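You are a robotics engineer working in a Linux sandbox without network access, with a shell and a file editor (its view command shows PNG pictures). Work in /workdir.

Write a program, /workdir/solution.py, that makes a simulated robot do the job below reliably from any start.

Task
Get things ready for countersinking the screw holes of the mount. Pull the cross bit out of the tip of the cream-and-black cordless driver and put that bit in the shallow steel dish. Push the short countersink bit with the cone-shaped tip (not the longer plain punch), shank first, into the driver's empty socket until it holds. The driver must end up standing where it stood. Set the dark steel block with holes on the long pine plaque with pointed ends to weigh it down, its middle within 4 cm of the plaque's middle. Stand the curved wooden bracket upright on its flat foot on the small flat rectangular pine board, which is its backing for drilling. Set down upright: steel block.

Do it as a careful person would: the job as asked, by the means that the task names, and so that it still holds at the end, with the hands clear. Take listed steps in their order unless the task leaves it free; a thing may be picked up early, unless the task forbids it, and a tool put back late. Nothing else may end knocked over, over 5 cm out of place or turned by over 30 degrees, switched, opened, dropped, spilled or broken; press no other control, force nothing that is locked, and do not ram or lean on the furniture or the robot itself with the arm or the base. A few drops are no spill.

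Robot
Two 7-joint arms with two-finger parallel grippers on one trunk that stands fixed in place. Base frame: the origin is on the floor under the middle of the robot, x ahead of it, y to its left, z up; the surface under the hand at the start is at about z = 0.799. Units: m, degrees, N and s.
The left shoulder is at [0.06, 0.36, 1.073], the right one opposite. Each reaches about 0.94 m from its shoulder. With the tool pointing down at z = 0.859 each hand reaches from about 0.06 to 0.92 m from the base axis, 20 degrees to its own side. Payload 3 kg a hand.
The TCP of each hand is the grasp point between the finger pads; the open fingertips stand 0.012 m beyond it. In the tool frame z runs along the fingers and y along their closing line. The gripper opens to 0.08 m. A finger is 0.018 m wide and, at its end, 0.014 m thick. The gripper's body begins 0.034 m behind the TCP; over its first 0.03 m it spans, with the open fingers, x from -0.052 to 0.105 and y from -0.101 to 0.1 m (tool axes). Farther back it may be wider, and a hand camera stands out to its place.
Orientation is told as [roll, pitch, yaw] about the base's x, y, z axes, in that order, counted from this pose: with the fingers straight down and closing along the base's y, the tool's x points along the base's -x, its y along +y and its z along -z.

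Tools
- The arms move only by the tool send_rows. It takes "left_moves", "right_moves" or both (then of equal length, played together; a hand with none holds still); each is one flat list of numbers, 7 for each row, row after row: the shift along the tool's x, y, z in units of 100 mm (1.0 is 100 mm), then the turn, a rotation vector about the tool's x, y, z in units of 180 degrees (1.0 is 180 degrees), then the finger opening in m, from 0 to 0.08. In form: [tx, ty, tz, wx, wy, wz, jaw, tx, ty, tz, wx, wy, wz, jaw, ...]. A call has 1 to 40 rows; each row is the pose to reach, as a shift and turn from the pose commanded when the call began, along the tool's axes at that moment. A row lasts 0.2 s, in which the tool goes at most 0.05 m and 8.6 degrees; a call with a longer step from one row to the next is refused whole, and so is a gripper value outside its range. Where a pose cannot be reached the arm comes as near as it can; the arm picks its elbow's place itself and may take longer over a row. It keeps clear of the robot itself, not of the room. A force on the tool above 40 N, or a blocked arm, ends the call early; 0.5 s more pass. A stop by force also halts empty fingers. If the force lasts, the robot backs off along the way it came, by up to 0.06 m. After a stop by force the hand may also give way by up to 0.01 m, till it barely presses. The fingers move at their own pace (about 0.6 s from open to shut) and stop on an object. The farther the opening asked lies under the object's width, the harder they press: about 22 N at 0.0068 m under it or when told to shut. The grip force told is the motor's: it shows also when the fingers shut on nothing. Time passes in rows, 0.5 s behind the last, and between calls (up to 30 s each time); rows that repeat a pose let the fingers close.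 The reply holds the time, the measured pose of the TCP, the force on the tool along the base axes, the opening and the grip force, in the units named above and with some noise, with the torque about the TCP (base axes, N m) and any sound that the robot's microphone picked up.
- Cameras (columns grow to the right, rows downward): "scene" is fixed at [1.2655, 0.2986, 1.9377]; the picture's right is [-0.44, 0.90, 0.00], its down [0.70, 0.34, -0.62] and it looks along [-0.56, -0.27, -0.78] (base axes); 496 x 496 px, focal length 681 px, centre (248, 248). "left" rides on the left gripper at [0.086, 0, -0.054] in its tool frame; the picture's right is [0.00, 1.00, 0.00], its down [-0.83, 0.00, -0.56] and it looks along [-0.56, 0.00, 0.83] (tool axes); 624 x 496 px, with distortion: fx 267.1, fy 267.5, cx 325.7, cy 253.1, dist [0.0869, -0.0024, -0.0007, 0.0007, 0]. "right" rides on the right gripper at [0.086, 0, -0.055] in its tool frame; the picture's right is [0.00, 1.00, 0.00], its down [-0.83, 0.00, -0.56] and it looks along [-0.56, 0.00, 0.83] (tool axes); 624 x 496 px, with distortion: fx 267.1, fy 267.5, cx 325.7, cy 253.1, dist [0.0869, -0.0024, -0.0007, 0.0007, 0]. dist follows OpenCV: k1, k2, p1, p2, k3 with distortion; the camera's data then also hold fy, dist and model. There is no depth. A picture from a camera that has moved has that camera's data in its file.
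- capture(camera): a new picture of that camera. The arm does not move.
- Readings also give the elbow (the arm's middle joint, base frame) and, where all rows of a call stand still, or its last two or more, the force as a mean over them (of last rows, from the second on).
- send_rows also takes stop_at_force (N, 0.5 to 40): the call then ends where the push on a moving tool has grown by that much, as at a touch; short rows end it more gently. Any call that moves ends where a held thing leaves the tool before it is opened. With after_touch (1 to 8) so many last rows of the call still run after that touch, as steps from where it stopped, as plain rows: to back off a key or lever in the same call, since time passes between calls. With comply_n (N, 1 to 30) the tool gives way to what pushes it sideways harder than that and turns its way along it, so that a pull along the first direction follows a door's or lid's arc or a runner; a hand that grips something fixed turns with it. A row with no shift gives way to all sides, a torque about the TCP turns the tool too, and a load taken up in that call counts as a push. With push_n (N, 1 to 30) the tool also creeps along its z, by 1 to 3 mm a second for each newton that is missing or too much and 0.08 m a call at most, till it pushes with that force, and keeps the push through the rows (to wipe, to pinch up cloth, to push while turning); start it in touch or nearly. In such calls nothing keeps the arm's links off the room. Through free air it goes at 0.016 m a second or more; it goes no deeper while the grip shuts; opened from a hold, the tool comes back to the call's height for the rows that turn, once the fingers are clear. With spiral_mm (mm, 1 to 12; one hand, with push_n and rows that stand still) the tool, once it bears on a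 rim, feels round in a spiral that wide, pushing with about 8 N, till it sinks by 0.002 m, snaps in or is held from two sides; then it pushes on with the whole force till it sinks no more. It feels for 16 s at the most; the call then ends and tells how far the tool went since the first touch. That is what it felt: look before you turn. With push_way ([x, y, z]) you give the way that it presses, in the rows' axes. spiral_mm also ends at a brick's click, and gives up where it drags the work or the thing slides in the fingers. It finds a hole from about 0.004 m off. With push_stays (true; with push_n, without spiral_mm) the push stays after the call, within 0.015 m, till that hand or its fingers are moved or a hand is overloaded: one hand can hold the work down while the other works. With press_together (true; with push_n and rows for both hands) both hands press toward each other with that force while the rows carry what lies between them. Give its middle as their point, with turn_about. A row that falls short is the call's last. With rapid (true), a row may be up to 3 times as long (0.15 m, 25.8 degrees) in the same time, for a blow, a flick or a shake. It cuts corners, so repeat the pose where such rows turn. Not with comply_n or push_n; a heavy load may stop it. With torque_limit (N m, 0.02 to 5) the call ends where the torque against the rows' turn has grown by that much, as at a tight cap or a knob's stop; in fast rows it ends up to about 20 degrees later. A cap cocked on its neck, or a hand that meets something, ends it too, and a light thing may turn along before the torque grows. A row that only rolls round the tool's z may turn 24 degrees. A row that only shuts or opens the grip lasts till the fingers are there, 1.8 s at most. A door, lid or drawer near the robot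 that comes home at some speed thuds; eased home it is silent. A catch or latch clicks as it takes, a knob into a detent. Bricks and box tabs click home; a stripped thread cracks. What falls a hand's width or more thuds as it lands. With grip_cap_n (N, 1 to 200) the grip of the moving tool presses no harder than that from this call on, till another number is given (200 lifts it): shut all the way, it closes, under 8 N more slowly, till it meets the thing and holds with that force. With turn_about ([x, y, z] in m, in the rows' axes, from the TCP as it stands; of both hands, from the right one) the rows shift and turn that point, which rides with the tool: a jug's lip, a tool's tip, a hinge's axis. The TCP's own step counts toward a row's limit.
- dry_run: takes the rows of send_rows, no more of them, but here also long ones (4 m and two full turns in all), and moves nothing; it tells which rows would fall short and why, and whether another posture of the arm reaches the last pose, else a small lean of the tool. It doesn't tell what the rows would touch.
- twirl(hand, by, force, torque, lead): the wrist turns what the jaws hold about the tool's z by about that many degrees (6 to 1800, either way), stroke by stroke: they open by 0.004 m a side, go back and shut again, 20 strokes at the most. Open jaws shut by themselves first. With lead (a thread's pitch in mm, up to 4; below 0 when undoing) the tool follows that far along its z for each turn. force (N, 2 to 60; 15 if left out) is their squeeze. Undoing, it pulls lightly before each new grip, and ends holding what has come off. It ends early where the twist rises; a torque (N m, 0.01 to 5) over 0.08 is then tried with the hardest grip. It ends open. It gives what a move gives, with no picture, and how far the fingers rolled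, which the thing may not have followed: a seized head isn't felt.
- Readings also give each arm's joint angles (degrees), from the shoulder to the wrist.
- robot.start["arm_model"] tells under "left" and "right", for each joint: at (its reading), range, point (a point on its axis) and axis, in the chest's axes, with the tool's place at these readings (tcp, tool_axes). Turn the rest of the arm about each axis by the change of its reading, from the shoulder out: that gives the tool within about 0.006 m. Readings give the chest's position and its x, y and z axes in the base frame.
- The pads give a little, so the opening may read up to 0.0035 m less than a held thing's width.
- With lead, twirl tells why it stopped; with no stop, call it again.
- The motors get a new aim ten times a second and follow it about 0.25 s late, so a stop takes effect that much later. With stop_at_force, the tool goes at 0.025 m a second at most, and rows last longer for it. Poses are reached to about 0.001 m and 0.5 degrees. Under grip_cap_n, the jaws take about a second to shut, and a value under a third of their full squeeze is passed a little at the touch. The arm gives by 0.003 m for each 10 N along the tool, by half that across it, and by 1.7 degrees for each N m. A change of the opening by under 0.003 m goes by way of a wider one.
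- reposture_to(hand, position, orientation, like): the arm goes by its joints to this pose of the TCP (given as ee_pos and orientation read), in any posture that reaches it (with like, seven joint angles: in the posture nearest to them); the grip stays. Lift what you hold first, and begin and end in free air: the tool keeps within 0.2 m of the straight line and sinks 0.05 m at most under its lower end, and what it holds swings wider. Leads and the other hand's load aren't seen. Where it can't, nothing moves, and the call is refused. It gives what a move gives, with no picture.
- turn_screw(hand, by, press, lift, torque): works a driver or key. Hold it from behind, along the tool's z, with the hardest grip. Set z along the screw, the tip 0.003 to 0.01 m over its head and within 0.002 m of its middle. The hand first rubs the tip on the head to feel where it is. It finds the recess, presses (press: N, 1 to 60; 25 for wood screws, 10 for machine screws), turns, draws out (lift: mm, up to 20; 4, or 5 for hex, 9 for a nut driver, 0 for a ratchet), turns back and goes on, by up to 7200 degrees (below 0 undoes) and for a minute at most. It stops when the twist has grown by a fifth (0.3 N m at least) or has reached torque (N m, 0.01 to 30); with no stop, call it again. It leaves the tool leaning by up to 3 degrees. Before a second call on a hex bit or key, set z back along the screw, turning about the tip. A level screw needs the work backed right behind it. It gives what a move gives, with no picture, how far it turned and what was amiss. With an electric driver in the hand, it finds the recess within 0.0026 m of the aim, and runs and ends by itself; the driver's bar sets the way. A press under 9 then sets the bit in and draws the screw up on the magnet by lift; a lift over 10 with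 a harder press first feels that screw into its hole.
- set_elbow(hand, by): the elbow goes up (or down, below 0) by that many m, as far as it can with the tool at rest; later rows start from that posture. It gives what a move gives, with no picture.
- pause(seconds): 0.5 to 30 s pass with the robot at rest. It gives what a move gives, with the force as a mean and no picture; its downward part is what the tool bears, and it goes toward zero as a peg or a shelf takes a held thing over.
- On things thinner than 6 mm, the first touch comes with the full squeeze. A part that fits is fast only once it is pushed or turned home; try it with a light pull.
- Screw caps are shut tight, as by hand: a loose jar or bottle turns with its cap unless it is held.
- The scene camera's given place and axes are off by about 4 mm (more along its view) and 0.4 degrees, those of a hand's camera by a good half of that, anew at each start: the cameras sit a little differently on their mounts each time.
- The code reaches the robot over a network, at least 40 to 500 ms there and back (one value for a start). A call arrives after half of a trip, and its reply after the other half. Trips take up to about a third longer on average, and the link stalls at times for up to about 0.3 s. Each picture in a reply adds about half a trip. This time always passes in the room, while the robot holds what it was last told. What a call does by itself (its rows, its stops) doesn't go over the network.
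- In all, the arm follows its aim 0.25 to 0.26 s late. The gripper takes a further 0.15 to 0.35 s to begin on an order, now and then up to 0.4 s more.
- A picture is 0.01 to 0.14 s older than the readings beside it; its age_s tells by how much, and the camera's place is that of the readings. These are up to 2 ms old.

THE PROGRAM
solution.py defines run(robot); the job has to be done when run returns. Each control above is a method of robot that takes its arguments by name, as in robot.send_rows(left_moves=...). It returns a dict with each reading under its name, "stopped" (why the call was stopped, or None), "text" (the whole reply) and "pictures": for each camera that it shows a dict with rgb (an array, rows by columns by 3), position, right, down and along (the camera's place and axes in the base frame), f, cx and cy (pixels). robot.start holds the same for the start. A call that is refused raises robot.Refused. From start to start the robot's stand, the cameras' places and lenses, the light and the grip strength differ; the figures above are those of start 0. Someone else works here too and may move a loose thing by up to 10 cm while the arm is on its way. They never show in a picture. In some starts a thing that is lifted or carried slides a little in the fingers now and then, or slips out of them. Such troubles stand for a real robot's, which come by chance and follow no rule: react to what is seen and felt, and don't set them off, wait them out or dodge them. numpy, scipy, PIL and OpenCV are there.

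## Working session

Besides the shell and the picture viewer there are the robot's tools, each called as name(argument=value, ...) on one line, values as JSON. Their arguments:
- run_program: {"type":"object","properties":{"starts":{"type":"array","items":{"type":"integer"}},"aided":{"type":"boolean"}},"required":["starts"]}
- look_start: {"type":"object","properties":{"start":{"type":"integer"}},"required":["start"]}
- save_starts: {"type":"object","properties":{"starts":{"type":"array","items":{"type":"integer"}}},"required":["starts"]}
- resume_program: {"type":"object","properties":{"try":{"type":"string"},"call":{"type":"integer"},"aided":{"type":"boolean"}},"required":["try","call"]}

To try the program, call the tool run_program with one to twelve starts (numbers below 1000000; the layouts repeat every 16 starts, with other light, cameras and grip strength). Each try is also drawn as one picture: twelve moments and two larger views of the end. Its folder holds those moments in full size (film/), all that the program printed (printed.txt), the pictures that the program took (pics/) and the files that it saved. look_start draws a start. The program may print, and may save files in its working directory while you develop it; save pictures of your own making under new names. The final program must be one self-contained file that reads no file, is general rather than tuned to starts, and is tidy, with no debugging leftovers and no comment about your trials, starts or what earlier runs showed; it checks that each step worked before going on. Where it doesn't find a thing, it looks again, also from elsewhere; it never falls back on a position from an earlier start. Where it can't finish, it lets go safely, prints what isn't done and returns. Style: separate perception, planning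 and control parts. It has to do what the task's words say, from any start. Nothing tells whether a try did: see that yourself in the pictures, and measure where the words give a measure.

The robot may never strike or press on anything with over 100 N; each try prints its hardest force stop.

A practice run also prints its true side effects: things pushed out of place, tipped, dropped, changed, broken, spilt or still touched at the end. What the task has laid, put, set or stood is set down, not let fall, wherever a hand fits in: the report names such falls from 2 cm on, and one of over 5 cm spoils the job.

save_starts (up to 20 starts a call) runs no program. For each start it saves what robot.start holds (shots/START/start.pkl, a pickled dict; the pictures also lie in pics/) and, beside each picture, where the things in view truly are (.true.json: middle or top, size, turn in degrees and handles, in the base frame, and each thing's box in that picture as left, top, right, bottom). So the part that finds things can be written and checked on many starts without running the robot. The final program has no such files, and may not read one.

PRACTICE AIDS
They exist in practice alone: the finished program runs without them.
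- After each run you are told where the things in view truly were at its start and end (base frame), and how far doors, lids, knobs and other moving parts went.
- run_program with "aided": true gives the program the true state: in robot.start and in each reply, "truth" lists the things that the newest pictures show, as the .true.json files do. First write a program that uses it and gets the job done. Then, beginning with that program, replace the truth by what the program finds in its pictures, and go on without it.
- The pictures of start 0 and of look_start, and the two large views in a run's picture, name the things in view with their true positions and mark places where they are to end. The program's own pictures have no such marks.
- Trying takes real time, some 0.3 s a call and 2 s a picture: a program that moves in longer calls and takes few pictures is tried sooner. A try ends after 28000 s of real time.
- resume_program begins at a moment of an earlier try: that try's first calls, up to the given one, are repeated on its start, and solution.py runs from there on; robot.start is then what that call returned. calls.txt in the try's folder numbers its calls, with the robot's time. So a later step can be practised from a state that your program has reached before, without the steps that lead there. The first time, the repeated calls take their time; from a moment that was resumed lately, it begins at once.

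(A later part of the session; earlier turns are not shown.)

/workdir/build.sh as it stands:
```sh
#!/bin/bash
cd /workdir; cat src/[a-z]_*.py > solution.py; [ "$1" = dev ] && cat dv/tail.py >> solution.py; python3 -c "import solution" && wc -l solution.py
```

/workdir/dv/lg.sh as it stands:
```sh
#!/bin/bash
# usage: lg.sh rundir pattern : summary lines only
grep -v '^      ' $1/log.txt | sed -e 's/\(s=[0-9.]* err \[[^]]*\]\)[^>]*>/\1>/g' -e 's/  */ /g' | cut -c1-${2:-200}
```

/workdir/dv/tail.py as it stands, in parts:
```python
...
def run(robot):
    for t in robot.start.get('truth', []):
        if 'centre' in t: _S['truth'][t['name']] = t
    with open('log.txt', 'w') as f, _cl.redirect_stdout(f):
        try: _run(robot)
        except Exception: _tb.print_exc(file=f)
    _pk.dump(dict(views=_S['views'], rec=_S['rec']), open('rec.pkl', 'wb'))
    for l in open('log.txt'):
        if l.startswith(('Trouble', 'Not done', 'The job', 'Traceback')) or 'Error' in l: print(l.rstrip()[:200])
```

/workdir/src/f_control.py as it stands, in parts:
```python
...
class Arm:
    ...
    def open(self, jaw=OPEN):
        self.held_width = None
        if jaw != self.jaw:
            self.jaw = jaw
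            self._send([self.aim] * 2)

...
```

```bash
cd /workdir && python3 - <<'EOF'
s=open('dv/tail.py').read()
a=s.index("    for l in open('log.txt'):")
s=s[:a]+"""    out = [l.rstrip().split(': ', 1)[-1][:70] for l in open('log.txt') if l.startswith(('Trouble', 'Not done', 'The job', 'Traceback')) or 'Error' in l]
    print('; '.join(f'{out.count(l)}x {l}' for l in dict.fromkeys(out)))
"""
open('dv/tail.py','w').write(s)
EOF
for s in 2 4 7; do echo == $s; grep -m1 -B5 '^Trouble' runs/019_start$s/log.txt | cut -c1-260; done; for s in 2 3 4 7 12; do echo == $s; dv/lg.sh runs/019_start$s 330 | grep 'sightings cross' | head -2; done
```

```text
== 2
      103 send l [0.7462, 0.1842, 0.8995] [-0.1, 0.2, 0.1] F[0.2, -0.4, -0.3] o=0.0794 q[1, 40, 17, 87, -13, 55, 22]   
      104 pause L[0.7462, 0.1841, 0.8996] [-0.11, -0.15, 0.04] R[0.4008, -0.4592, 1.18] [-0.09, -0.06, -0.19] 
      106 send l [0.8073, 0.1055, 0.9008] [-0.1, 0.1, 0.1] F[-0.8, 0.5, 0.4] o=0.0794 q[11, 60, 15, 51, -14, 70, 24]   
      107 pause L[0.8063, 0.1054, 0.8998] [-0.19, -0.05, -0.08] R[0.4008, -0.4591, 1.18] [0.05, 0.15, 0.02] 
[108 169.8]   sightings  countersink bit [V105_left, V108_left] [0.7811 0.1448 0.802 ] 0.13 -> [<countersink bit [0.7848 0.2745 0.802 ] -83 s=0.32 err [112.8 216.5] tyaw 101.0 tz 0.805 tilt 90>, <countersink bit [0.7844 0.2214 0.802 ] 86 s=0.27 err [112.4 163.
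Trouble while trying to push the countersink bit into the socket: the left hand has no room to work there.
== 4
      89 send r [0.8102, -0.1324, 1.012] [0.0, -0.1, -0.1] F[-0.3, -0.1, 0.3] o=0.0213 q[4, 57, 30, 43, -25, 84, 24]   
      90 send r [0.8114, -0.1316, 0.9525] [-0.1, -0.1, -0.1] F[0.6, -0.2, 0.0] o=0.0213 q[3, 58, 29, 51, -25, 76, 26]   
      91 pause L[0.4, 0.4603, 1.1803] [0.34, -0.35, 0.26] R[0.8115, -0.1312, 0.9523] [-0.3, -0.06, 0.17] 
[92 145.4]   sightings  cross bit [V087_right, V092_right] [ 0.7864 -0.172   0.802 ] 0.13 -> [<cross bit [ 0.7861 -0.1091  0.802 ] 84 s=0.28 err [165.1 172.9] tyaw 90.0 tz 0.807 tilt 90>, <cross bit [ 0.7858 -0.0821  0.802 ] 86 s=0.28 err [164.8 199.9] tyaw 90
      93 send r [0.8117, -0.1324, 1.042] [0.1, 0.0, 0.0] F[-0.8, 1.2, -0.8] o=0.0213 q[10, 63, 26, 26, -23, 93, 21]   ['right hand out of reach, approached as far as the arm can: row 3 (row 3: the arm is stretched; short by 0.008 m and 0.0 degrees)']
Trouble while trying to put the cross bit in the dish: the right hand did not get where it should (it fell short).
== 7
      89 send r [0.8094, -0.1322, 1.0112] [0.1, 0.2, -0.1] F[0.3, -0.1, 0.6] o=0.022 q[4, 57, 29, 43, -24, 84, 24]   
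      90 send r [0.8135, -0.1302, 0.9523] [0.0, 0.1, 0.0] F[-0.5, 0.6, 0.2] o=0.022 q[4, 59, 28, 48, -24, 77, 25]   
      91 pause L[0.4005, 0.4599, 1.1801] [-0.06, 0.0, 0.09] R[0.8135, -0.1302, 0.9523] [0.12, -0.09, -0.11] 
[92 167.7]   sightings  cross bit [V087_right, V092_right] [ 0.7862 -0.1724  0.802 ] 0.13 -> [<cross bit [ 0.7848 -0.0821  0.802 ] -90 s=0.25 err [163.8 189.9] tyaw -90.0 tz 0.807 tilt 90>, <cross bit [ 0.7854 -0.1325  0.802 ] 85 s=0.25 err [164.4 139.5] tyaw 
      93 send r [0.8074, -0.1296, 1.0522] [0.1, 0.1, 0.0] F[-0.7, 0.5, -0.7] o=0.022 q[11, 61, 23, 27, -20, 94, 21]   ['right hand out of reach, approached as far as the arm can: row 4 (row 4: the arm is stretched; short by 0.034 m and 0.0 degrees)']
Trouble while trying to put the cross bit in the dish: the right hand did not get where it should (it fell short).
== 2
[79 125.6] sightings cross bit [V076_right, V079_right] [ 0.62 -0.3303 0.802 ] 0.13 -> [<cross bit [ 0.6164 -0.3313 0.802 ] 2 s=0.30 err [-3.6 0.7]>, <cross bit [ 0.6162 -0.3319 0.802 ] 179 s=0.30 err [-3.8 0.1]>, <cross bit [ 0.6162 -0.3319 0.802 ] 179 s=0.30 err [-3.8 0.1]>] (1.4s)
== 3
[79 135.3] sightings cross bit [V076_right, V079_right] [ 0.6697 -0.3303 0.802 ] 0.13 -> [<cross bit [ 0.6696 -0.3262 0.802 ] 179 s=0.26 err [-1.4 -0.2]>, <cross bit [ 0.6657 -0.3264 0.802 ] -5 s=0.24 err [-5.3 -0.4]>] (1.3s)
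[83 142.0] sightings cross bit [V083_right] -> [<cross bit [ 0.8344 -0.2249 0.802 ] 85 s=0.39 err [163.4 101.1]>, <cross bit [ 0.834 -0.2161 0.802 ] -87 s=0.37 err [163. 109.9]>] (0.8s)
== 4
[79 126.6] sightings cross bit [V076_right, V079_right] [ 0.6206 -0.28 0.802 ] 0.13 -> [<cross bit [ 0.6341 -0.2816 0.802 ] -178 s=0.26 err [13.1 0.4]>, <cross bit [ 0.6209 -0.281 0.802 ] -0 s=0.26 err [-0.1 1. ]>] (1.3s)
[83 133.1] sightings cross bit [V083_right] -> [<cross bit [ 0.7864 -0.172 0.802 ] 83 s=0.42 err [165.4 110. ]>, <cross bit [ 0.6493 -0.0977 0.802 ] 137 s=0.37 err [ 28.3 184.3]>, <cross bit [ 0.8102 -0.4862 0.802 ] -84 s=0.34 err [ 189.2 -204.2]>] (0.7s)
== 7
[79 147.8] sightings cross bit [V076_right, V079_right] [ 0.6206 -0.2797 0.802 ] 0.13 -> [<cross bit [ 0.6179 -0.2711 0.802 ] 180 s=0.30 err [-3.1 0.9]>, <cross bit [ 0.6174 -0.2707 0.802 ] 1 s=0.27 err [-3.6 1.3]>, <cross bit [ 0.6217 -0.2711 0.802 ] 0 s=0.26 err [0.7 0.9]>] (1.5s)
[83 155.1] sightings cross bit [V083_right] -> [<cross bit [ 0.7862 -0.1724 0.802 ] 84 s=0.39 err [165.2 99.6]>, <cross bit [ 0.6486 -0.0968 0.802 ] 139 s=0.37 err [ 27.6 175.2]>, <cross bit [ 0.7851 -0.1572 0.802 ] -79 s=0.36 err [164.1 114.8]>] (0.7s)
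== 12
[79 130.2] sightings cross bit [V076_right, V079_right] [ 0.62 -0.28 0.802] 0.13 -> [<cross bit [ 0.6199 -0.2787 0.802 ] 179 s=0.25 err [-1.1 -0.7]>, <cross bit [ 0.6171 -0.2782 0.802 ] 1 s=0.25 err [-3.9 -0.2]>] (0.8s)
[83 136.4] sightings cross bit [V083_right] -> [<cross bit [ 0.6469 -0.0985 0.802 ] 138 s=0.38 err [ 25.9 179.5]>, <cross bit [ 0.7599 -0.1921 0.802 ] 180 s=0.37 err [138.9 85.9]>, <cross bit [ 0.6349 -0.1079 0.802 ] 83 s=0.34 err [ 13.9 170.1]>] (0.5s)
```

```bash
cd /workdir && ls && cat build.sh && wc -l src/* dv/* && cat src/a_head.py src/b_view.py src/c_things.py
```

```text
__pycache__
aided1.py
build.sh
devlib.py
devlib2.py
dv
geo2.pkl
pics
runs
shots
solution.py
src
start0
tools
view
#!/bin/bash
cd /workdir; cat src/[a-z]_*.py > solution.py; [ "$1" = dev ] && cat dv/tail.py >> solution.py; python3 -c "import solution" && wc -l solution.py
   49 src/a_head.py
  218 src/b_view.py
  184 src/c_things.py
   96 src/d_close.py
  147 src/e_plan.py
  168 src/f_control.py
  408 src/g_job.py
   39 dv/cal.py
    7 dv/draw.py
   11 dv/g2.py
   22 dv/geo.py
    3 dv/lg.sh
    8 dv/old.py
   33 dv/rr.py
   22 dv/t1.py
   71 dv/tail.py
 1486 total
"""Get things ready for countersinking: swap the driver's bit, weigh the plaque down, stand the bracket on its board.

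The file has four parts: perception (shapes matched against the hand cameras' pictures), planning (postures and
free space), control (moves of one arm) and the job (the steps, each with its check and its retries).
"""
import warnings
from dataclasses import dataclass, field, replace

import cv2
import numpy as np
from scipy.spatial.transform import Rotation

UP = np.array([0.0, 0.0, 1.0])
TOOL_DOWN = np.diag([-1.0, 1.0, -1.0])
TABLE_Z = 0.799
MAT_Z = TABLE_Z + 0.003
FINGERTIP = 0.012


def unit(vector):
    return vector / np.linalg.norm(vector, axis=-1, keepdims=True)


def heading(azimuth):
    """The level unit vector at this azimuth."""
    angle = np.radians(azimuth)
    return np.array([np.cos(angle), np.sin(angle), 0.0])


def azimuth_of(vector):
    return float(np.degrees(np.arctan2(vector[1], vector[0])))


def turn(axis, degrees):
    return Rotation.from_rotvec(np.radians(degrees) * np.asarray(axis, float)).as_matrix()


def wrap(angle, period=360.0):
    return (angle + period / 2) % period - period / 2


def angle_between(first, second):
    return np.degrees(Rotation.from_matrix(first.T @ second).magnitude())


def grid(*axes):
    """All combinations of the values along the axes, one to a row."""
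    return np.stack(np.meshgrid(*axes, indexing="ij"), -1).reshape(-1, len(axes))


# ======================================================================================================================
# Perception
# ======================================================================================================================

def sigmoid(value):
    return 0.5 + 0.5 * np.tanh(value / 2)


def log_colour(rgb):
    """Lightness, redness and blueness as logarithms, so that shade changes the first alone."""
    red, green, blue = np.log(np.float32(rgb) + 10).transpose(2, 0, 1)
    return np.dstack([(red + green + blue) / 3, red - green, blue - green])


class View:
    """A picture with its camera. It projects points and tells which edges and colours lie there."""

    def __init__(self, picture, origin, opening=None):
        self.axes = np.array([picture["right"], picture["down"], picture["along"]], np.float32)
        self.origin = np.array(origin, np.float32)
        self.focal = (picture["f"], picture.get("fy", picture["f"]))
        self.centre = (picture["cx"], picture["cy"])
        self.lens = tuple(picture.get("dist", (0, 0, 0, 0))[:4])
        self.rgb = np.ascontiguousarray(picture["rgb"], np.uint8)
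        self.clear = np.ones(self.rgb.shape[:2], np.float32)
        if opening is not None:
            self._mask_fingers(opening)
        self._layers = {}

    def _mask_fingers(self, opening):
        gap = int(max(0.0, opening / 2 - 0.008) * self.focal[0] / 0.1)
        top, middle = int(self.centre[1] + 0.27 * self.focal[1]), int(self.centre[0])
        self.clear[top:, :middle - gap] = self.clear[top:, middle + gap:] = 0

    def local(self, points):
        return (np.asarray(points, np.float32) - self.origin) @ self.axes.T

    def pixels(self, local):
        """Columns and rows of points given in the camera's axes."""
        depth = np.maximum(local[..., 2], 1e-4)
        x, y = np.clip(local[..., 0] / depth, -2, 2), np.clip(local[..., 1] / depth, -2, 2)
        k1, k2, p1, p2 = self.lens
        square = x * x + y * y
        gain = 1 + square * (k1 + k2 * square) + 2 * (p1 * y + p2 * x)
        return (self.focal[0] * (x * gain + p2 * square) + self.centre[0],
                self.focal[1] * (y * gain + p1 * square) + self.centre[1])

    def scale(self, point):
        """Pixels to the metre at this point."""
        return self.focal[0] / max(float(np.linalg.norm(point - self.origin)), 0.02)

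    def sample(self, name, blur, local):
        """A layer's values at the points, with a last channel that is 1 where the picture shows them."""
        blur = 2 ** (round(2 * np.log2(max(blur, 0.5))) / 2)
        if (name, blur) not in self._layers:
            layer = cv2.GaussianBlur(self._layer(name), (0, 0), blur)
            self._layers[name, blur] = np.dstack([layer, np.ones_like(self.clear)]) * self.clear[..., None]
        columns, rows = self.pixels(local)
        return cv2.remap(self._layers[name, blur], columns.astype(np.float32), rows.astype(np.float32),
                         cv2.INTER_LINEAR)

    def _layer(self, name):
        if name not in self._layers:
            self._layers[name] = getattr(self, "_" + name)().astype(np.float32)
        return self._layers[name]

    def _colour(self):
        return log_colour(cv2.GaussianBlur(np.float32(self.rgb), (0, 0), 0.7))

    def _solid(self):
        """Whatever is not the teal mat or one of the lines printed on it."""
        redness = cv2.morphologyEx(self._layer("colour")[..., 1], cv2.MORPH_OPEN, np.ones((3, 3)))
        return sigmoid((redness + 0.42) / 0.06)

    def _mat(self):
        return 1 - self._layer("solid")

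    def _dark(self):
        return self._layer("solid") * sigmoid((np.log(88) - self._layer("colour")[..., 0]) / 0.12)

    def _pale(self):
        lightness, redness, _ = self._layer("colour").transpose(2, 0, 1)
        return sigmoid((redness + 0.25) / 0.05) * sigmoid((lightness - np.log(60)) / 0.12)

    def _steel(self):
        return sigmoid((self._layer("colour")[..., 2] + 0.06) / 0.04)

    def _spot(self):
        """Small things that differ in hue from what lies round them, or are much darker."""
        change = self._layer("colour") - log_colour(cv2.medianBlur(self.rgb, 41))
        change[..., 0] = 0.4 * np.minimum(change[..., 0], 0)
        return sigmoid((np.linalg.norm(change, axis=2) - 0.22) / 0.06)

    def _plain(self):
        return 1 - self._layer("spot")

    def _edges(self, knee=0.07):
        """The edges' strength, saturated, times the cosine and sine of twice their normals' angle."""
        colour = self._layer("colour") * np.float32([1.0, 1.3, 1.0])
        dx, dy = (cv2.Scharr(colour, -1, *order) / 32 for order in ((1, 0), (0, 1)))
        xx, yy, xy = (dx * dx).sum(2), (dy * dy).sum(2), (dx * dy).sum(2)
        return np.dstack([xx - yy, 2 * xy]) / (xx + yy + knee ** 2)[..., None]

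    def _outlines(self):
        """The edges without the mat's print."""
        return self._layer("edges") * cv2.dilate(self._layer("solid"), np.ones((5, 5)))[..., None]


@dataclass
class Patch:
    """Points that should show a colour layer: the share of them that is enough, and what its lack costs at most."""
    layer: str
    points: np.ndarray
    enough: float = 0.8
    weight: float = 0.8


@dataclass
class Shape:
    """Edge samples and colour patches of a thing, in its own axes.

    A row of edges holds a point, its tangent, the normals of the two faces that meet there (it shows if either is
    turned to the camera) and a radius (not zero for the outline of a round part whose axis the point is on).
    """
    edges: np.ndarray
    patches: list = field(default_factory=list)
    period: float = 360.0
    layer: str = "outlines"

    def __post_init__(self):
        self.edges = np.array(self.edges)
        x, y, _, along_x, along_y = self.edges[:, :5].T
        radius, lengthwise = self.edges[:, 12], abs(along_x) + 1e-6 >= abs(along_y)
        side = np.where(radius, 4 + (radius > 0), np.where(lengthwise, y > y.mean(), 2 + (x > x.mean())))
        self.sides = np.float32(side[:, None] == np.unique(side))


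def line(start, end, spacing, faces=np.zeros(6), radii=(0.0, 0.0)):
    start, end = np.asarray(start, float), np.asarray(end, float)
    count = max(1, round(np.linalg.norm(end - start) / spacing))
    return [[*(start + share * (end - start)), *unit(end - start), *faces, radii[0] + share * (radii[1] - radii[0])]
            for share in (np.arange(count) + 0.5) / count]


def circle(centre, radius, count, wall=False):
    """A level circle; on a wall, only the half that is turned to the camera shows."""
    return [[*(centre + radius * heading(angle)), *heading(angle + 90), *np.tile(heading(angle), 2) * wall, 0.0]
            for angle in np.arange(count) * 360 / count]


def prism(corners, depth, spacing, side_edges=True):
    """The edges of a flat polygon drawn out along depth; its corners run anticlockwise about that direction."""
    corners, depth = np.asarray(corners, float), np.asarray(depth, float)
    sides = unit(np.cross(np.roll(corners, -1, 0) - corners, depth))
    edges = []
    for index, corner in enumerate(corners):
        following = corners[(index + 1) % len(corners)]
        edges += line(corner, following, spacing, np.r_[sides[index], -unit(depth)])
        edges += line(corner + depth, following + depth, spacing, np.r_[sides[index], unit(depth)])
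        if side_edges and sides[index] @ sides[index - 1] < 0.3:
            edges += line(corner, corner + depth, spacing, np.r_[sides[index], sides[index - 1]])
    return edges


def lathe(profile, spacing):
    """The outline of an upright round part from its (height, radius) pairs."""
    return [row for (low, first), (high, second) in zip(profile, profile[1:]) if high - low > abs(first - second)
            for side in (1, -1) for row in line(low * UP, high * UP, spacing, radii=(side * first, side * second))]


def match(shape, views, places, axes, tolerance, stride=1):
    """How well the shape fits the views, from 0 to 1, at each of the places with these axes.

    Edges count side by side, so that a fit along one side alone is worth little; each patch then scales the result.
    """
    edges, sides = np.float32(shape.edges[::stride]), shape.sides[::stride]
    point, tangent, first, second = (edges[:, index:index + 3] for index in (0, 3, 6, 9))
    support, seen, expected = np.zeros((3, len(places), sides.shape[1]))
    colour, colour_seen = np.zeros((2, len(shape.patches), len(places)))
    for view in views:
        blur = tolerance * view.scale(places.mean(0))
        into = np.float32(np.swapaxes(view.axes @ axes, -1, -2))
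        origin = view.local(places)[:, None]
        local, along = origin + point @ into, tangent @ into
        if edges[:, 12].any():
            local += edges[:, 12:] * unit(np.cross(along, local))
        facing = (((first @ into) * local).sum(-1) <= 0) | (((second @ into) * local).sum(-1) <= 0)
        du = along[..., 0] * local[..., 2] - along[..., 2] * local[..., 0]
        dv = along[..., 1] * local[..., 2] - along[..., 2] * local[..., 1]
        cosine, sine, shown = view.sample(shape.layer, blur, local).transpose(2, 0, 1)
        support += facing * (cosine * (dv * dv - du * du) - 2 * sine * du * dv) / (du * du + dv * dv + 1e-12) @ sides
        seen += facing * shown @ sides
        expected = np.maximum(expected, facing @ sides)
        for index, patch in enumerate(shape.patches):
            value, shown = view.sample(patch.layer, blur, origin + np.float32(patch.points) @ into).mean(1).T
            colour[index] += value
            colour_seen[index] += shown
    by_side = np.maximum(support, 0) / np.maximum(seen, 0.7 * expected + 1e-6)
    weights = np.sqrt(expected)
    score = np.exp((weights * np.log(by_side + 0.05)).sum(1) / (weights.sum(1) + 1e-6)) - 0.05
    for patch, share in zip(shape.patches, colour / np.maximum(colour_seen, 0.3)):
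        score *= 1 - patch.weight * np.maximum(1 - share / patch.enough, 0)
    return score


def climb(score, start, steps, rounds):
    """Hill climbing: score(trials, fineness) rates rows of parameters; the steps halve from round to round."""
    best, offsets = np.array(start, float), grid(*[(0, -step, step) if step else (0,) for step in steps])
    for fineness in 0.5 ** np.arange(rounds):
        for _ in range(6):
            trials = best + fineness * offsets
            scores = score(trials, fineness)
            best = trials[scores.argmax()]
            if scores.argmax() == 0:
                break
    return best, float(scores.max())


@dataclass(eq=False)
class Kind:
    """A kind of thing: its shape, its box, the height it stands at, and how finely and strictly it is sought."""
    name: str
    shape: Shape
    size: tuple
    floor: float
    step: float
    least: float


@dataclass
class Sighting:
    """Where a thing was seen: the middle of its underside and the azimuth of its x axis."""
    kind: Kind
    place: np.ndarray
    yaw: float
    score: float

    @property
    def axes(self):
        return turn(UP, self.yaw)

    @property
    def top(self):
        return self.place[2] + self.kind.size[2]

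    def distance(self, point):
        """The level distance of a point from the middle."""
        return float(np.linalg.norm((point - self.place)[:2]))

    def covers(self, point):
        return bool(np.all(abs((point - self.place) @ self.axes)[:2] < np.array(self.kind.size[:2]) / 2))


def millimetres(*rows):
    return np.array(rows, float) / 1000


def rectangle(length, width):
    return np.array([(1, 1, 0), (-1, 1, 0), (-1, -1, 0), (1, -1, 0)]) * (length / 2, width / 2, 0)


def mat_around(length, width):
    """Things on the mat are likelier than their look-alikes on the bare bench."""
    corners = rectangle(length + 0.024, width + 0.024)
    return Patch("mat", np.r_[corners, (corners + np.roll(corners, 1, 0)) / 2], enough=0.5, weight=0.35)


def plaque_shape():
    corners = millimetres((212, 0, 0), (130, 68, 0), (-130, 68, 0), (-212, 0, 0), (-130, -68, 0), (130, -68, 0))
    face = Patch("pale", grid(np.linspace(-0.15, 0.15, 5), (-0.035, 0.035), (0.019,)))
    return Shape(prism(corners, 0.015 * UP, 0.012, side_edges=False), [face], 180)


def board_shape():
    face = Patch("pale", grid((-0.045, 0, 0.045), (-0.028, 0.028), (0.019,)))
    return Shape(prism(rectangle(0.11, 0.075), 0.019 * UP, 0.008, side_edges=False),
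                 [face, mat_around(0.11, 0.075)], 180)


def block_shape():
    body = np.r_[grid(np.arange(-2, 3) * 0.0143, (0,), (0.051,)), grid((-0.03, 0, 0.03), (0,), (0.01, 0.025))]
    return Shape(prism(rectangle(0.076, 0.0254), 0.051 * UP, 0.006), [Patch("dark", body, enough=0.7)], 180)


def bracket_shape():
    profile = millimetres((-35, 0), (35, 0), (34, 19), (20, 26), (14, 37), (15, 48), (21, 57), (31, 62), (30, 71),
                          (3, 72), (-4, 66), (-7, 55), (-5, 38), (-10, 25), (-18, 17), (-33, 10))
    inside = millimetres((-26, 0, 6), (-8, 0, 12), (26, 0, 12), (4, 0, 30), (4, 0, 50), (8, 0, 66), (22, 0, 66))
    return Shape(prism(np.insert(profile, 1, 0.0094, 1), (0, -0.0188, 0), 0.006),
                 [Patch("solid", inside), Patch("pale", inside, enough=0.5), mat_around(0.07, 0.0188)])


def dish_shape():
    floor = Patch("steel", grid((-0.018, 0.018), (-0.018, 0.018), (0.003,)))
    return Shape(circle(0.012 * UP, 0.0525, 40) + circle(0.001 * UP, 0.042, 24), [floor], 0)


def driver_shape():
    body = millimetres((4, 19.7), (43, 19.9), (51, 18.4), (103, 18.5), (125, 20.6), (164, 20.7), (185, 12))
    edges = lathe(body, 0.007) + lathe(millimetres((187, 7.5), (210, 7.5)), 0.006)
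    edges += [row for height in (0.004, 0.049, 0.106) for row in circle(height * UP, 0.0184, 12, wall=True)]
    return Shape(edges, [Patch("dark", np.outer((0.01, 0.02, 0.06, 0.07, 0.08), UP), enough=0.6),
                         Patch("pale", np.outer((0.155, 0.165, 0.175), UP), enough=0.6)], 0)


def bit_shape(profile):
    """A bit lying on its side, its tip towards x, from its (distance from the middle, radius) pairs."""
    outline = np.insert(np.r_[profile[::-1], profile * (1, -1)], 2, 0.0032, 1)
    edges = [row for start, end in zip(outline, outline[1:]) for row in line(start, end, 0.002)]
    beyond, height = profile[-1, 0] + np.array([0.005, 0.009]), (0.0032,)
    return Shape(edges, [Patch("spot", grid(np.linspace(-0.021, 0.019, 8), (-0.001, 0.001), height)),
                         Patch("plain", grid(np.linspace(-0.018, 0.018, 4), (-0.008, 0.008), height), enough=0.7),
                         Patch("plain", grid(beyond, (-0.002, 0, 0.002), height), enough=0.6),
                         Patch("plain", grid(-beyond, (-0.002, 0, 0.002), height), enough=0.6),
                         mat_around(0.05, 0.007)], layer="edges")


COUNTERSINK_PROFILE = millimetres((-24, 3.5), (-15, 3.5), (-13, 2.4), (-11, 3.5), (5, 3.5), (6.5, 2.4), (12, 2.4),
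                                  (13.5, 3.2), (20, 3.2), (24.6, 0.3))
CROSS_PROFILE = millimetres((-25, 3.5), (3, 3.5), (4, 3), (20, 3), (25, 0.8))

PLAQUE = Kind("pine plaque", plaque_shape(), (0.42, 0.136, 0.019), MAT_Z, 0.010, 0.3)
BOARD = Kind("pine board", board_shape(), (0.11, 0.075, 0.019), MAT_Z, 0.006, 0.3)
BLOCK = Kind("steel block", block_shape(), (0.076, 0.0254, 0.051), MAT_Z, 0.005, 0.3)
BRACKET = Kind("wooden bracket", bracket_shape(), (0.07, 0.0188, 0.072), MAT_Z, 0.004, 0.45)
DISH = Kind("steel dish", dish_shape(), (0.104, 0.104, 0.016), TABLE_Z, 0.005, 0.3)
DRIVER = Kind("cordless driver", driver_shape(), (0.045, 0.045, 0.245), MAT_Z, 0.004, 0.3)
COUNTERSINK = Kind("countersink bit", bit_shape(COUNTERSINK_PROFILE), (0.048, 0.007, 0.007), MAT_Z, 0.003, 0.3)
CROSS_BIT = Kind("cross bit", bit_shape(CROSS_PROFILE), (0.05, 0.007, 0.007), MAT_Z, 0.003, 0.3)
BENCH = ((0.30, 0.92), (-0.55, 0.50))


def upright(yaws):
    return Rotation.from_euler("z", np.reshape(yaws, (-1, 1)), degrees=True).as_matrix()


def rate(kind, views, poses, floor, tolerance, stride=1):
    """The match of a thing standing at each row of x, y and yaw."""
    scores, shape = [], kind.shape
    if floor > kind.floor:
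        shape = replace(shape, patches=[patch for patch in shape.patches if patch.layer != "mat"])
    for part in np.array_split(poses, len(poses) // 6000 + 1):
        places = np.insert(part[:, :2], 2, floor, 1)
        axes = upright(part[:1, 2])[0] if np.ptp(part[:, 2]) == 0 else upright(part[:, 2])
        scores.append(match(shape, views, places, axes, tolerance, stride))
    return np.concatenate(scores)


def refine(kind, views, pose, floor):
    yaw_step = np.degrees(kind.step / kind.size[0]) if kind.shape.period else 0
    best, score = climb(lambda poses, fineness: rate(kind, views, poses, floor, 0.4 * kind.step * fineness),
                        pose, (kind.step / 2, kind.step / 2, yaw_step), 4)
    return Sighting(kind, np.array([*best[:2], floor]), float(wrap(best[2])), score)


def refit(thing, views):
    return refine(thing.kind, views, (*thing.place[:2], thing.yaw), thing.place[2])


def candidates(kind, views, near=None, reach=0.13, floor=None, count=8):
    """The best fits of a thing within reach of a point, or on the whole bench, the best one first."""
    floor = kind.floor if floor is None else floor
    spans = BENCH if near is None else [(middle - reach, middle + reach) for middle in near[:2]]
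    spots = grid(*[np.arange(*span, kind.step) for span in spans])
    patch = kind.shape.patches[0]
    middle = np.insert(spots, 2, floor + patch.points[:, 2].mean(), 1)
    likely = [view.sample(patch.layer, 1, view.local(part)[None])[0, :, 0] for view in views
              for part in np.array_split(middle, 8)]
    spots = spots[np.concatenate(likely).reshape(len(views), -1).max(0) > 0.35]
    if not len(spots):
        return []
    turns = int(np.ceil(np.radians(kind.shape.period) * kind.size[0] / (3.2 * kind.step)))
    yaws = np.linspace(0, kind.shape.period, max(turns, 1), endpoint=False)
    poses = np.concatenate([np.insert(spots, 2, yaw, 1) for yaw in yaws])
    rough = np.concatenate([rate(kind, views, part, floor, 0.6 * kind.step, 5) for part in np.split(poses, len(yaws))])
    poses = poses[np.argsort(-rough)[:4000]]
    poses = poses[np.argsort(-rate(kind, views, poses, floor, 0.5 * kind.step))]
    found = []
    while len(poses) and len(found) < count:
        found.append(refine(kind, views, poses[0], floor))
        apart = np.linalg.norm(poses[:, :2] - poses[0, :2], axis=1) > 3 * kind.step
        poses = poses[apart | (abs(wrap(poses[:, 2] - poses[0, 2], kind.shape.period or 360)) > 45)]
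    return sorted(found, key=lambda sighting: -sighting.score)


def camera_mount(picture, position, axes, opening):
    """Where the hand camera truly sits in the tool's axes, from where it sees the open fingers."""
    ends = millimetres((9.5, 9.4, -6.1), (9.5, 9.4, 9), (9.5, 14.4, -6.1), (9.5, 14.4, 9), (9.5, 2, 9), (9.5, 14.4, 9),
                       (9.5, 1, -6.1), (9.5, 8.4, -6.1), (9.5, 8.4, -6.1), (9.5, 17.8, -21.1), (9.5, 8.4, -6.1),
                       (-8, 8.4, -6.1)) + (0, opening / 2, 0)
    edges = [row for side in (1, -1) for start, end in (ends * (1, side, 1)).reshape(-1, 2, 3)
             for row in line(start, end, 0.0015)]
    fingers, view = Shape(edges, layer="edges"), View(picture, picture["position"])

    def score(shifts, fineness):
        return match(fingers, [view], position + shifts @ axes.T, axes, 0.0007 * fineness)

    shifts = grid(*[np.arange(-0.008, 0.0081, 0.001)] * 3)
    shift, fit = climb(score, shifts[score(shifts, 1).argmax()], [0.0006] * 3, 4)
    return (view.origin - position) @ axes - shift * (fit > 0.45)
```

```bash
cd /workdir && cat src/d_close.py src/e_plan.py
```

```text
SOCKET_HEIGHT = 0.2122
SOCKET_DEPTH = 0.018
NOSE = Shape(lathe(millimetres((-26, 7.5), (-1.5, 7.5)), 0.002) + lathe(millimetres((-47, 20.1), (-28, 12.3)), 0.003)
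             + circle(-0.0006 * UP, 0.007, 16) + circle(-0.0272 * UP, 0.0075, 16, wall=True), layer="edges")
SHANK = Shape(lathe(millimetres((0.5, 3.4), (8.5, 3.4)), 0.001) + lathe(millimetres((13, 3.4), (18, 3.4)), 0.001)
              + circle(0.0002 * UP, 0.0032, 16, wall=True), layer="edges")
STANDING_BIT = Shape(lathe(millimetres((3, 3.4), (11, 3.4)), 0.001), layer="edges")


def fit_closely(score, spans, step):
    """The best parameters within the spans round zero: first on a grid, then by climbing."""
    trials = grid(*[np.arange(-span, span + size / 2, size) if span else (0,) for span, size in zip(spans, step)])
    scores = np.concatenate([score(part, 1) for part in np.array_split(trials, len(trials) // 6000 + 1)])
    return climb(score, trials[scores.argmax()], np.array(step) / 2, 4)


def socket_rim(views, guess):
    """The middle of the rim of the standing driver's socket, and how well it fits."""
    def score(shifts, fineness):
        return match(NOSE, views, guess + shifts, np.eye(3), 0.0006 * fineness)

    shift, fit = fit_closely(score, (0.008, 0.008, 0), (0.001, 0.001, 0))
    return guess + shift, fit


def socket_is_filled(view, rim):
    def score(shifts, fineness):
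        return match(STANDING_BIT, [view], rim + shifts, np.eye(3), 0.0003 * fineness)

    return fit_closely(score, (0.001, 0.001, 0), (0.0005, 0.0005, 0))[1] > 0.4


def shank_in_hand(views, poses, guess):
    """The end of a bit held tip up, in the tool's axes, its lean about the closing line, and how well that fits.

    The views come from the other hand's camera, one for each of the poses of the tool.
    """
    def score(trials, fineness):
        leans = Rotation.from_euler("y", 90 + trials[:, 3:], degrees=True).as_matrix()
        return np.mean([match(SHANK, [view], position + (guess + trials[:, :3]) @ axes.T, axes @ leans,
                              0.0006 * fineness) for view, (position, axes) in zip(views, poses)], 0)

    best, fit = fit_closely(score, (0.008, 0.003, 0.006, 8), (0.001, 0.001, 0.001, 4))
    return guess + best[:3], best[3], fit


def button_azimuth(views, driver):
    """The side of the driver that its two dark buttons are on, or None where they are turned away."""
    azimuths = np.arange(-180, 180, 5)
    outward = np.array([heading(azimuth) for azimuth in azimuths])
    points = driver.place + 0.024 * outward[:, None] + np.outer((0.128, 0.136, 0.148, 0.156), UP)
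    darkness = np.zeros(len(azimuths))
    for view in views:
        facing = outward @ unit(view.origin - driver.place - 0.14 * UP) > 0.2
        lightness = view.sample("colour", 0.003 * view.scale(points[0, 0]), view.local(points))[..., 0].mean(1)
        darkness = np.maximum(darkness, facing * (np.median(lightness[facing]) - lightness))
    return float(azimuths[darkness.argmax()]) if darkness.max() > 0.4 else None


class Scene:
    """The things on the bench as they were last seen."""

    def __init__(self):
        self.things = {}

    def floor_at(self, kind, place):
        """The height that a thing of this kind would stand at there."""
        supports = [] if kind in (PLAQUE, BOARD) else [self.things.get(PLAQUE), self.things.get(BOARD)]
        return max([kind.floor] + [support.top for support in supports if support and support.covers(place)])

    def sightings(self, kind, views, near=None, reach=0.13):
        """Whatever looks like the thing, on the bench or on one of the boards, the likeliest first."""
        found = candidates(kind, views, near, reach)
        if near is not None and kind not in (PLAQUE, BOARD, DISH, DRIVER):
            found += candidates(kind, views, near, reach, kind.floor + BOARD.size[2], 4)
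        found = [sighting for sighting in found if sighting.score > 0.75 * kind.least
                 and abs(sighting.place[2] - self.floor_at(kind, sighting.place)) < 0.005]
        return sorted(found, key=lambda sighting: -sighting.score)

    def update(self, kind, views):
        """Keep what is known of a thing if views from afar agree with it, else take the likeliest place."""
        known = self.things.get(kind)
        if not known or refit(known, views).score < 0.75 * kind.least:
            found = self.sightings(kind, views, known.place if known else None)
            if found:
                self.things[kind] = found[0]

    def recognise(self, kind, views, near=None, reach=0.13):
        """Note and return the thing if the views show it beyond doubt."""
        found = self.sightings(kind, views, near, reach)
        if not found or found[0].score < kind.least:
            return None
        self.things[kind] = found[0]
        return found[0]


# ======================================================================================================================
# Planning
# ======================================================================================================================

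TRAVEL_Z = 1.15
CLEARANCE = 0.018
DOWNWARD_POSTURE = np.array([0.0, 30, 0, 110, 0, 50, 0])
LEVEL_POSTURE = np.array([-30.0, 50, 55, 100, 95, 40, 25])


def downward(yaw, lean=0.0):
    """Tool axes with the fingers down; a lean of 90 degrees lays them level with the camera on top."""
    return turn(UP, yaw) @ turn((0, 1, 0), lean) @ TOOL_DOWN


def level(azimuth):
    """Tool axes with the fingers level and pointing to this azimuth."""
    return downward(azimuth + 180, 90)


def is_level(axes):
    return axes[2, 2] > -0.7


def between(start, end, count):
    """So many poses in even steps from one pose to another, the last one included."""
    rotation = Rotation.from_matrix(start[1].T @ end[1]).as_rotvec()
    return [(start[0] + share * (end[0] - start[0]), start[1] @ Rotation.from_rotvec(share * rotation).as_matrix())
            for share in np.arange(1, count + 1) / count]


class Kinematics:
    """The joints of one arm."""

    def __init__(self, start, side):
        model, chest, axes = start["arm_model"][side], np.array(start["chest position"]), np.array(start["chest axes"])
        self.sign = 1 if side == "left" else -1
        self.zero = np.array(model["at"])
        self.low, self.high = np.array(model["range"], float).T + [[4], [-4]]
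        self.points, self.axes = chest + np.array(model["point"]) @ axes, unit(np.array(model["axis"]) @ axes)
        self.tool = chest + np.array(model["tcp"]) @ axes, (np.array(model["tool_axes"]) @ axes).T

    def forward(self, joints):
        """The tool's position and axes, and a point and the axis of each joint."""
        rotation, offset, points, axes = np.eye(3), np.zeros(3), [], []
        for point, axis, angle in zip(self.points, self.axes, np.radians(joints - self.zero)):
            points.append(rotation @ point + offset)
            axes.append(rotation @ axis)
            rotation = rotation @ cv2.Rodrigues(axis * angle)[0]
            offset = points[-1] - rotation @ point
        return rotation @ self.tool[0] + offset, rotation @ self.tool[1], np.array(points), np.array(axes)

    def solve(self, position, axes, joints):
        """Joint angles for a pose, found from the given ones and away from the limits; None if out of reach.

        Without axes, the position alone counts.
        """
        for _ in range(80):
            point, frame, points, directions = self.forward(joints)
            error, jacobian = position - point, np.cross(directions, point - points).T
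            if axes is not None:
                error = np.r_[error, 0.3 * Rotation.from_matrix(axes @ frame.T).as_rotvec()]
                jacobian = np.r_[jacobian, 0.3 * directions.T]
            step = jacobian.T @ np.linalg.solve(jacobian @ jacobian.T + 1e-3 * np.eye(len(error)), error)
            if axes is not None:
                strain = (2 * joints - self.low - self.high) / (self.high - self.low)
                step -= (np.eye(7) - np.linalg.pinv(jacobian) @ jacobian) @ (0.3 * strain ** 5)
            largest = np.degrees(abs(step).max())
            joints = np.clip(joints + np.degrees(step) * 12 / max(largest, 12), self.low, self.high)
            if largest < 0.1:
                break
        return joints if np.linalg.norm(error) < 0.002 else None

    def posture(self, position, axes):
        """The joint angles, with the elbow up and out, in which the arm works at a pose; None if out of reach."""
        if is_level(axes):
            return self.solve(position, axes, LEVEL_POSTURE)
        roll = wrap(self.sign * azimuth_of(-axes[:, 0]) + 45) - 45
        return self.solve(position, axes, np.clip(DOWNWARD_POSTURE + roll * np.eye(7)[6], self.low, self.high))

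    def hops(self, start, end):
        """Joint angles on the way from one posture to another, with the tool's point on a straight line."""
        first, last = self.forward(start)[0], self.forward(end)[0]
        count = int(np.ceil(abs(end - start).max() / 40))
        steps = [self.solve(first + share * (last - first), None, start + share * (end - start))
                 for share in np.arange(1, count) / count]
        return [joints for joints in steps if joints is not None]

    def forearm(self, joints):
        """Spheres (centre and radius) round the wrist and the forearm."""
        points = self.forward(joints)[2]
        return np.insert(np.linspace(points[5], points[3], 5), 3, 0.065, 1)


def hand_spheres(opening):
    """Spheres (centre in the tool's axes and radius) round the fingers, the gripper's body and the camera."""
    fingers = [(0, side * (opening / 2 + 0.007), depth, 0.011) for side in (1, -1) for depth in (0.001, -0.02)]
    body = [(0, y, -0.066, 0.033) for y in np.linspace(-0.07, 0.07, 7)]
    rest = [(0.08, 0, -0.06, 0.028), (-0.025, 0, -0.09, 0.03), (0, 0, -0.13, 0.05), (0, 0, -0.2, 0.06)]
    return np.array(fingers + body + rest)


def thing_spheres(thing, position, axes):
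    """Spheres along the underside of a thing, in the axes of the tool that takes it up at this pose."""
    length, width, _ = thing.kind.size
    centres = thing.place + width / 2 * UP + np.outer(np.linspace(-0.5, 0.5, 5), (length - width) * thing.axes[:, 0])
    return np.insert((centres - position) @ axes, 3, width / 2, 1)


def placed(spheres, position, axes):
    return np.c_[position + spheres[:, :3] @ axes.T, spheres[:, 3]]


def clearance(spheres, things):
    """The least distance between the spheres and the boxes round the things."""
    least = np.inf
    for thing in things:
        half = np.array(thing.kind.size) / 2
        beyond = np.maximum(abs((spheres[:, :3] - thing.place - half * UP) @ thing.axes) - half, 0)
        least = min(least, (np.linalg.norm(beyond, axis=1) - spheres[:, 3]).min())
    return least


def room(model, pose, opening, things):
    """How much room the hand and the forearm have at a pose, up to what is ample; -1 if it is out of reach."""
    joints = model.posture(*pose)
    if joints is None:
        return -1.0
    return min(CLEARANCE, clearance(np.r_[placed(hand_spheres(opening), *pose), model.forearm(joints)], things))


def cruise_height(start, end, spheres, things):
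    """The lowest height at which the tool, with these spheres, gets across from one pose to the other."""
    path = [start] + between(start, end, 24)
    wrist = [(0, 0, -0.26, 0.13)] if not is_level(end[1]) else np.empty((0, 4))
    swept = np.concatenate([placed(np.r_[spheres, wrist], point * (1, 1, 0), axes) for point, axes in path])
    height = max(start[0][2], end[0][2])
    while height < TRAVEL_Z and clearance(swept + (0, 0, height, 0), things) < CLEARANCE:
        height += 0.005
    return height


def spares_buttons(azimuth, buttons):
    """Whether fingers that point to this azimuth close on the driver beside its buttons."""
    return buttons is None or abs(wrap(buttons - azimuth)) < 35 or abs(wrap(buttons - azimuth + 180)) < 40
```

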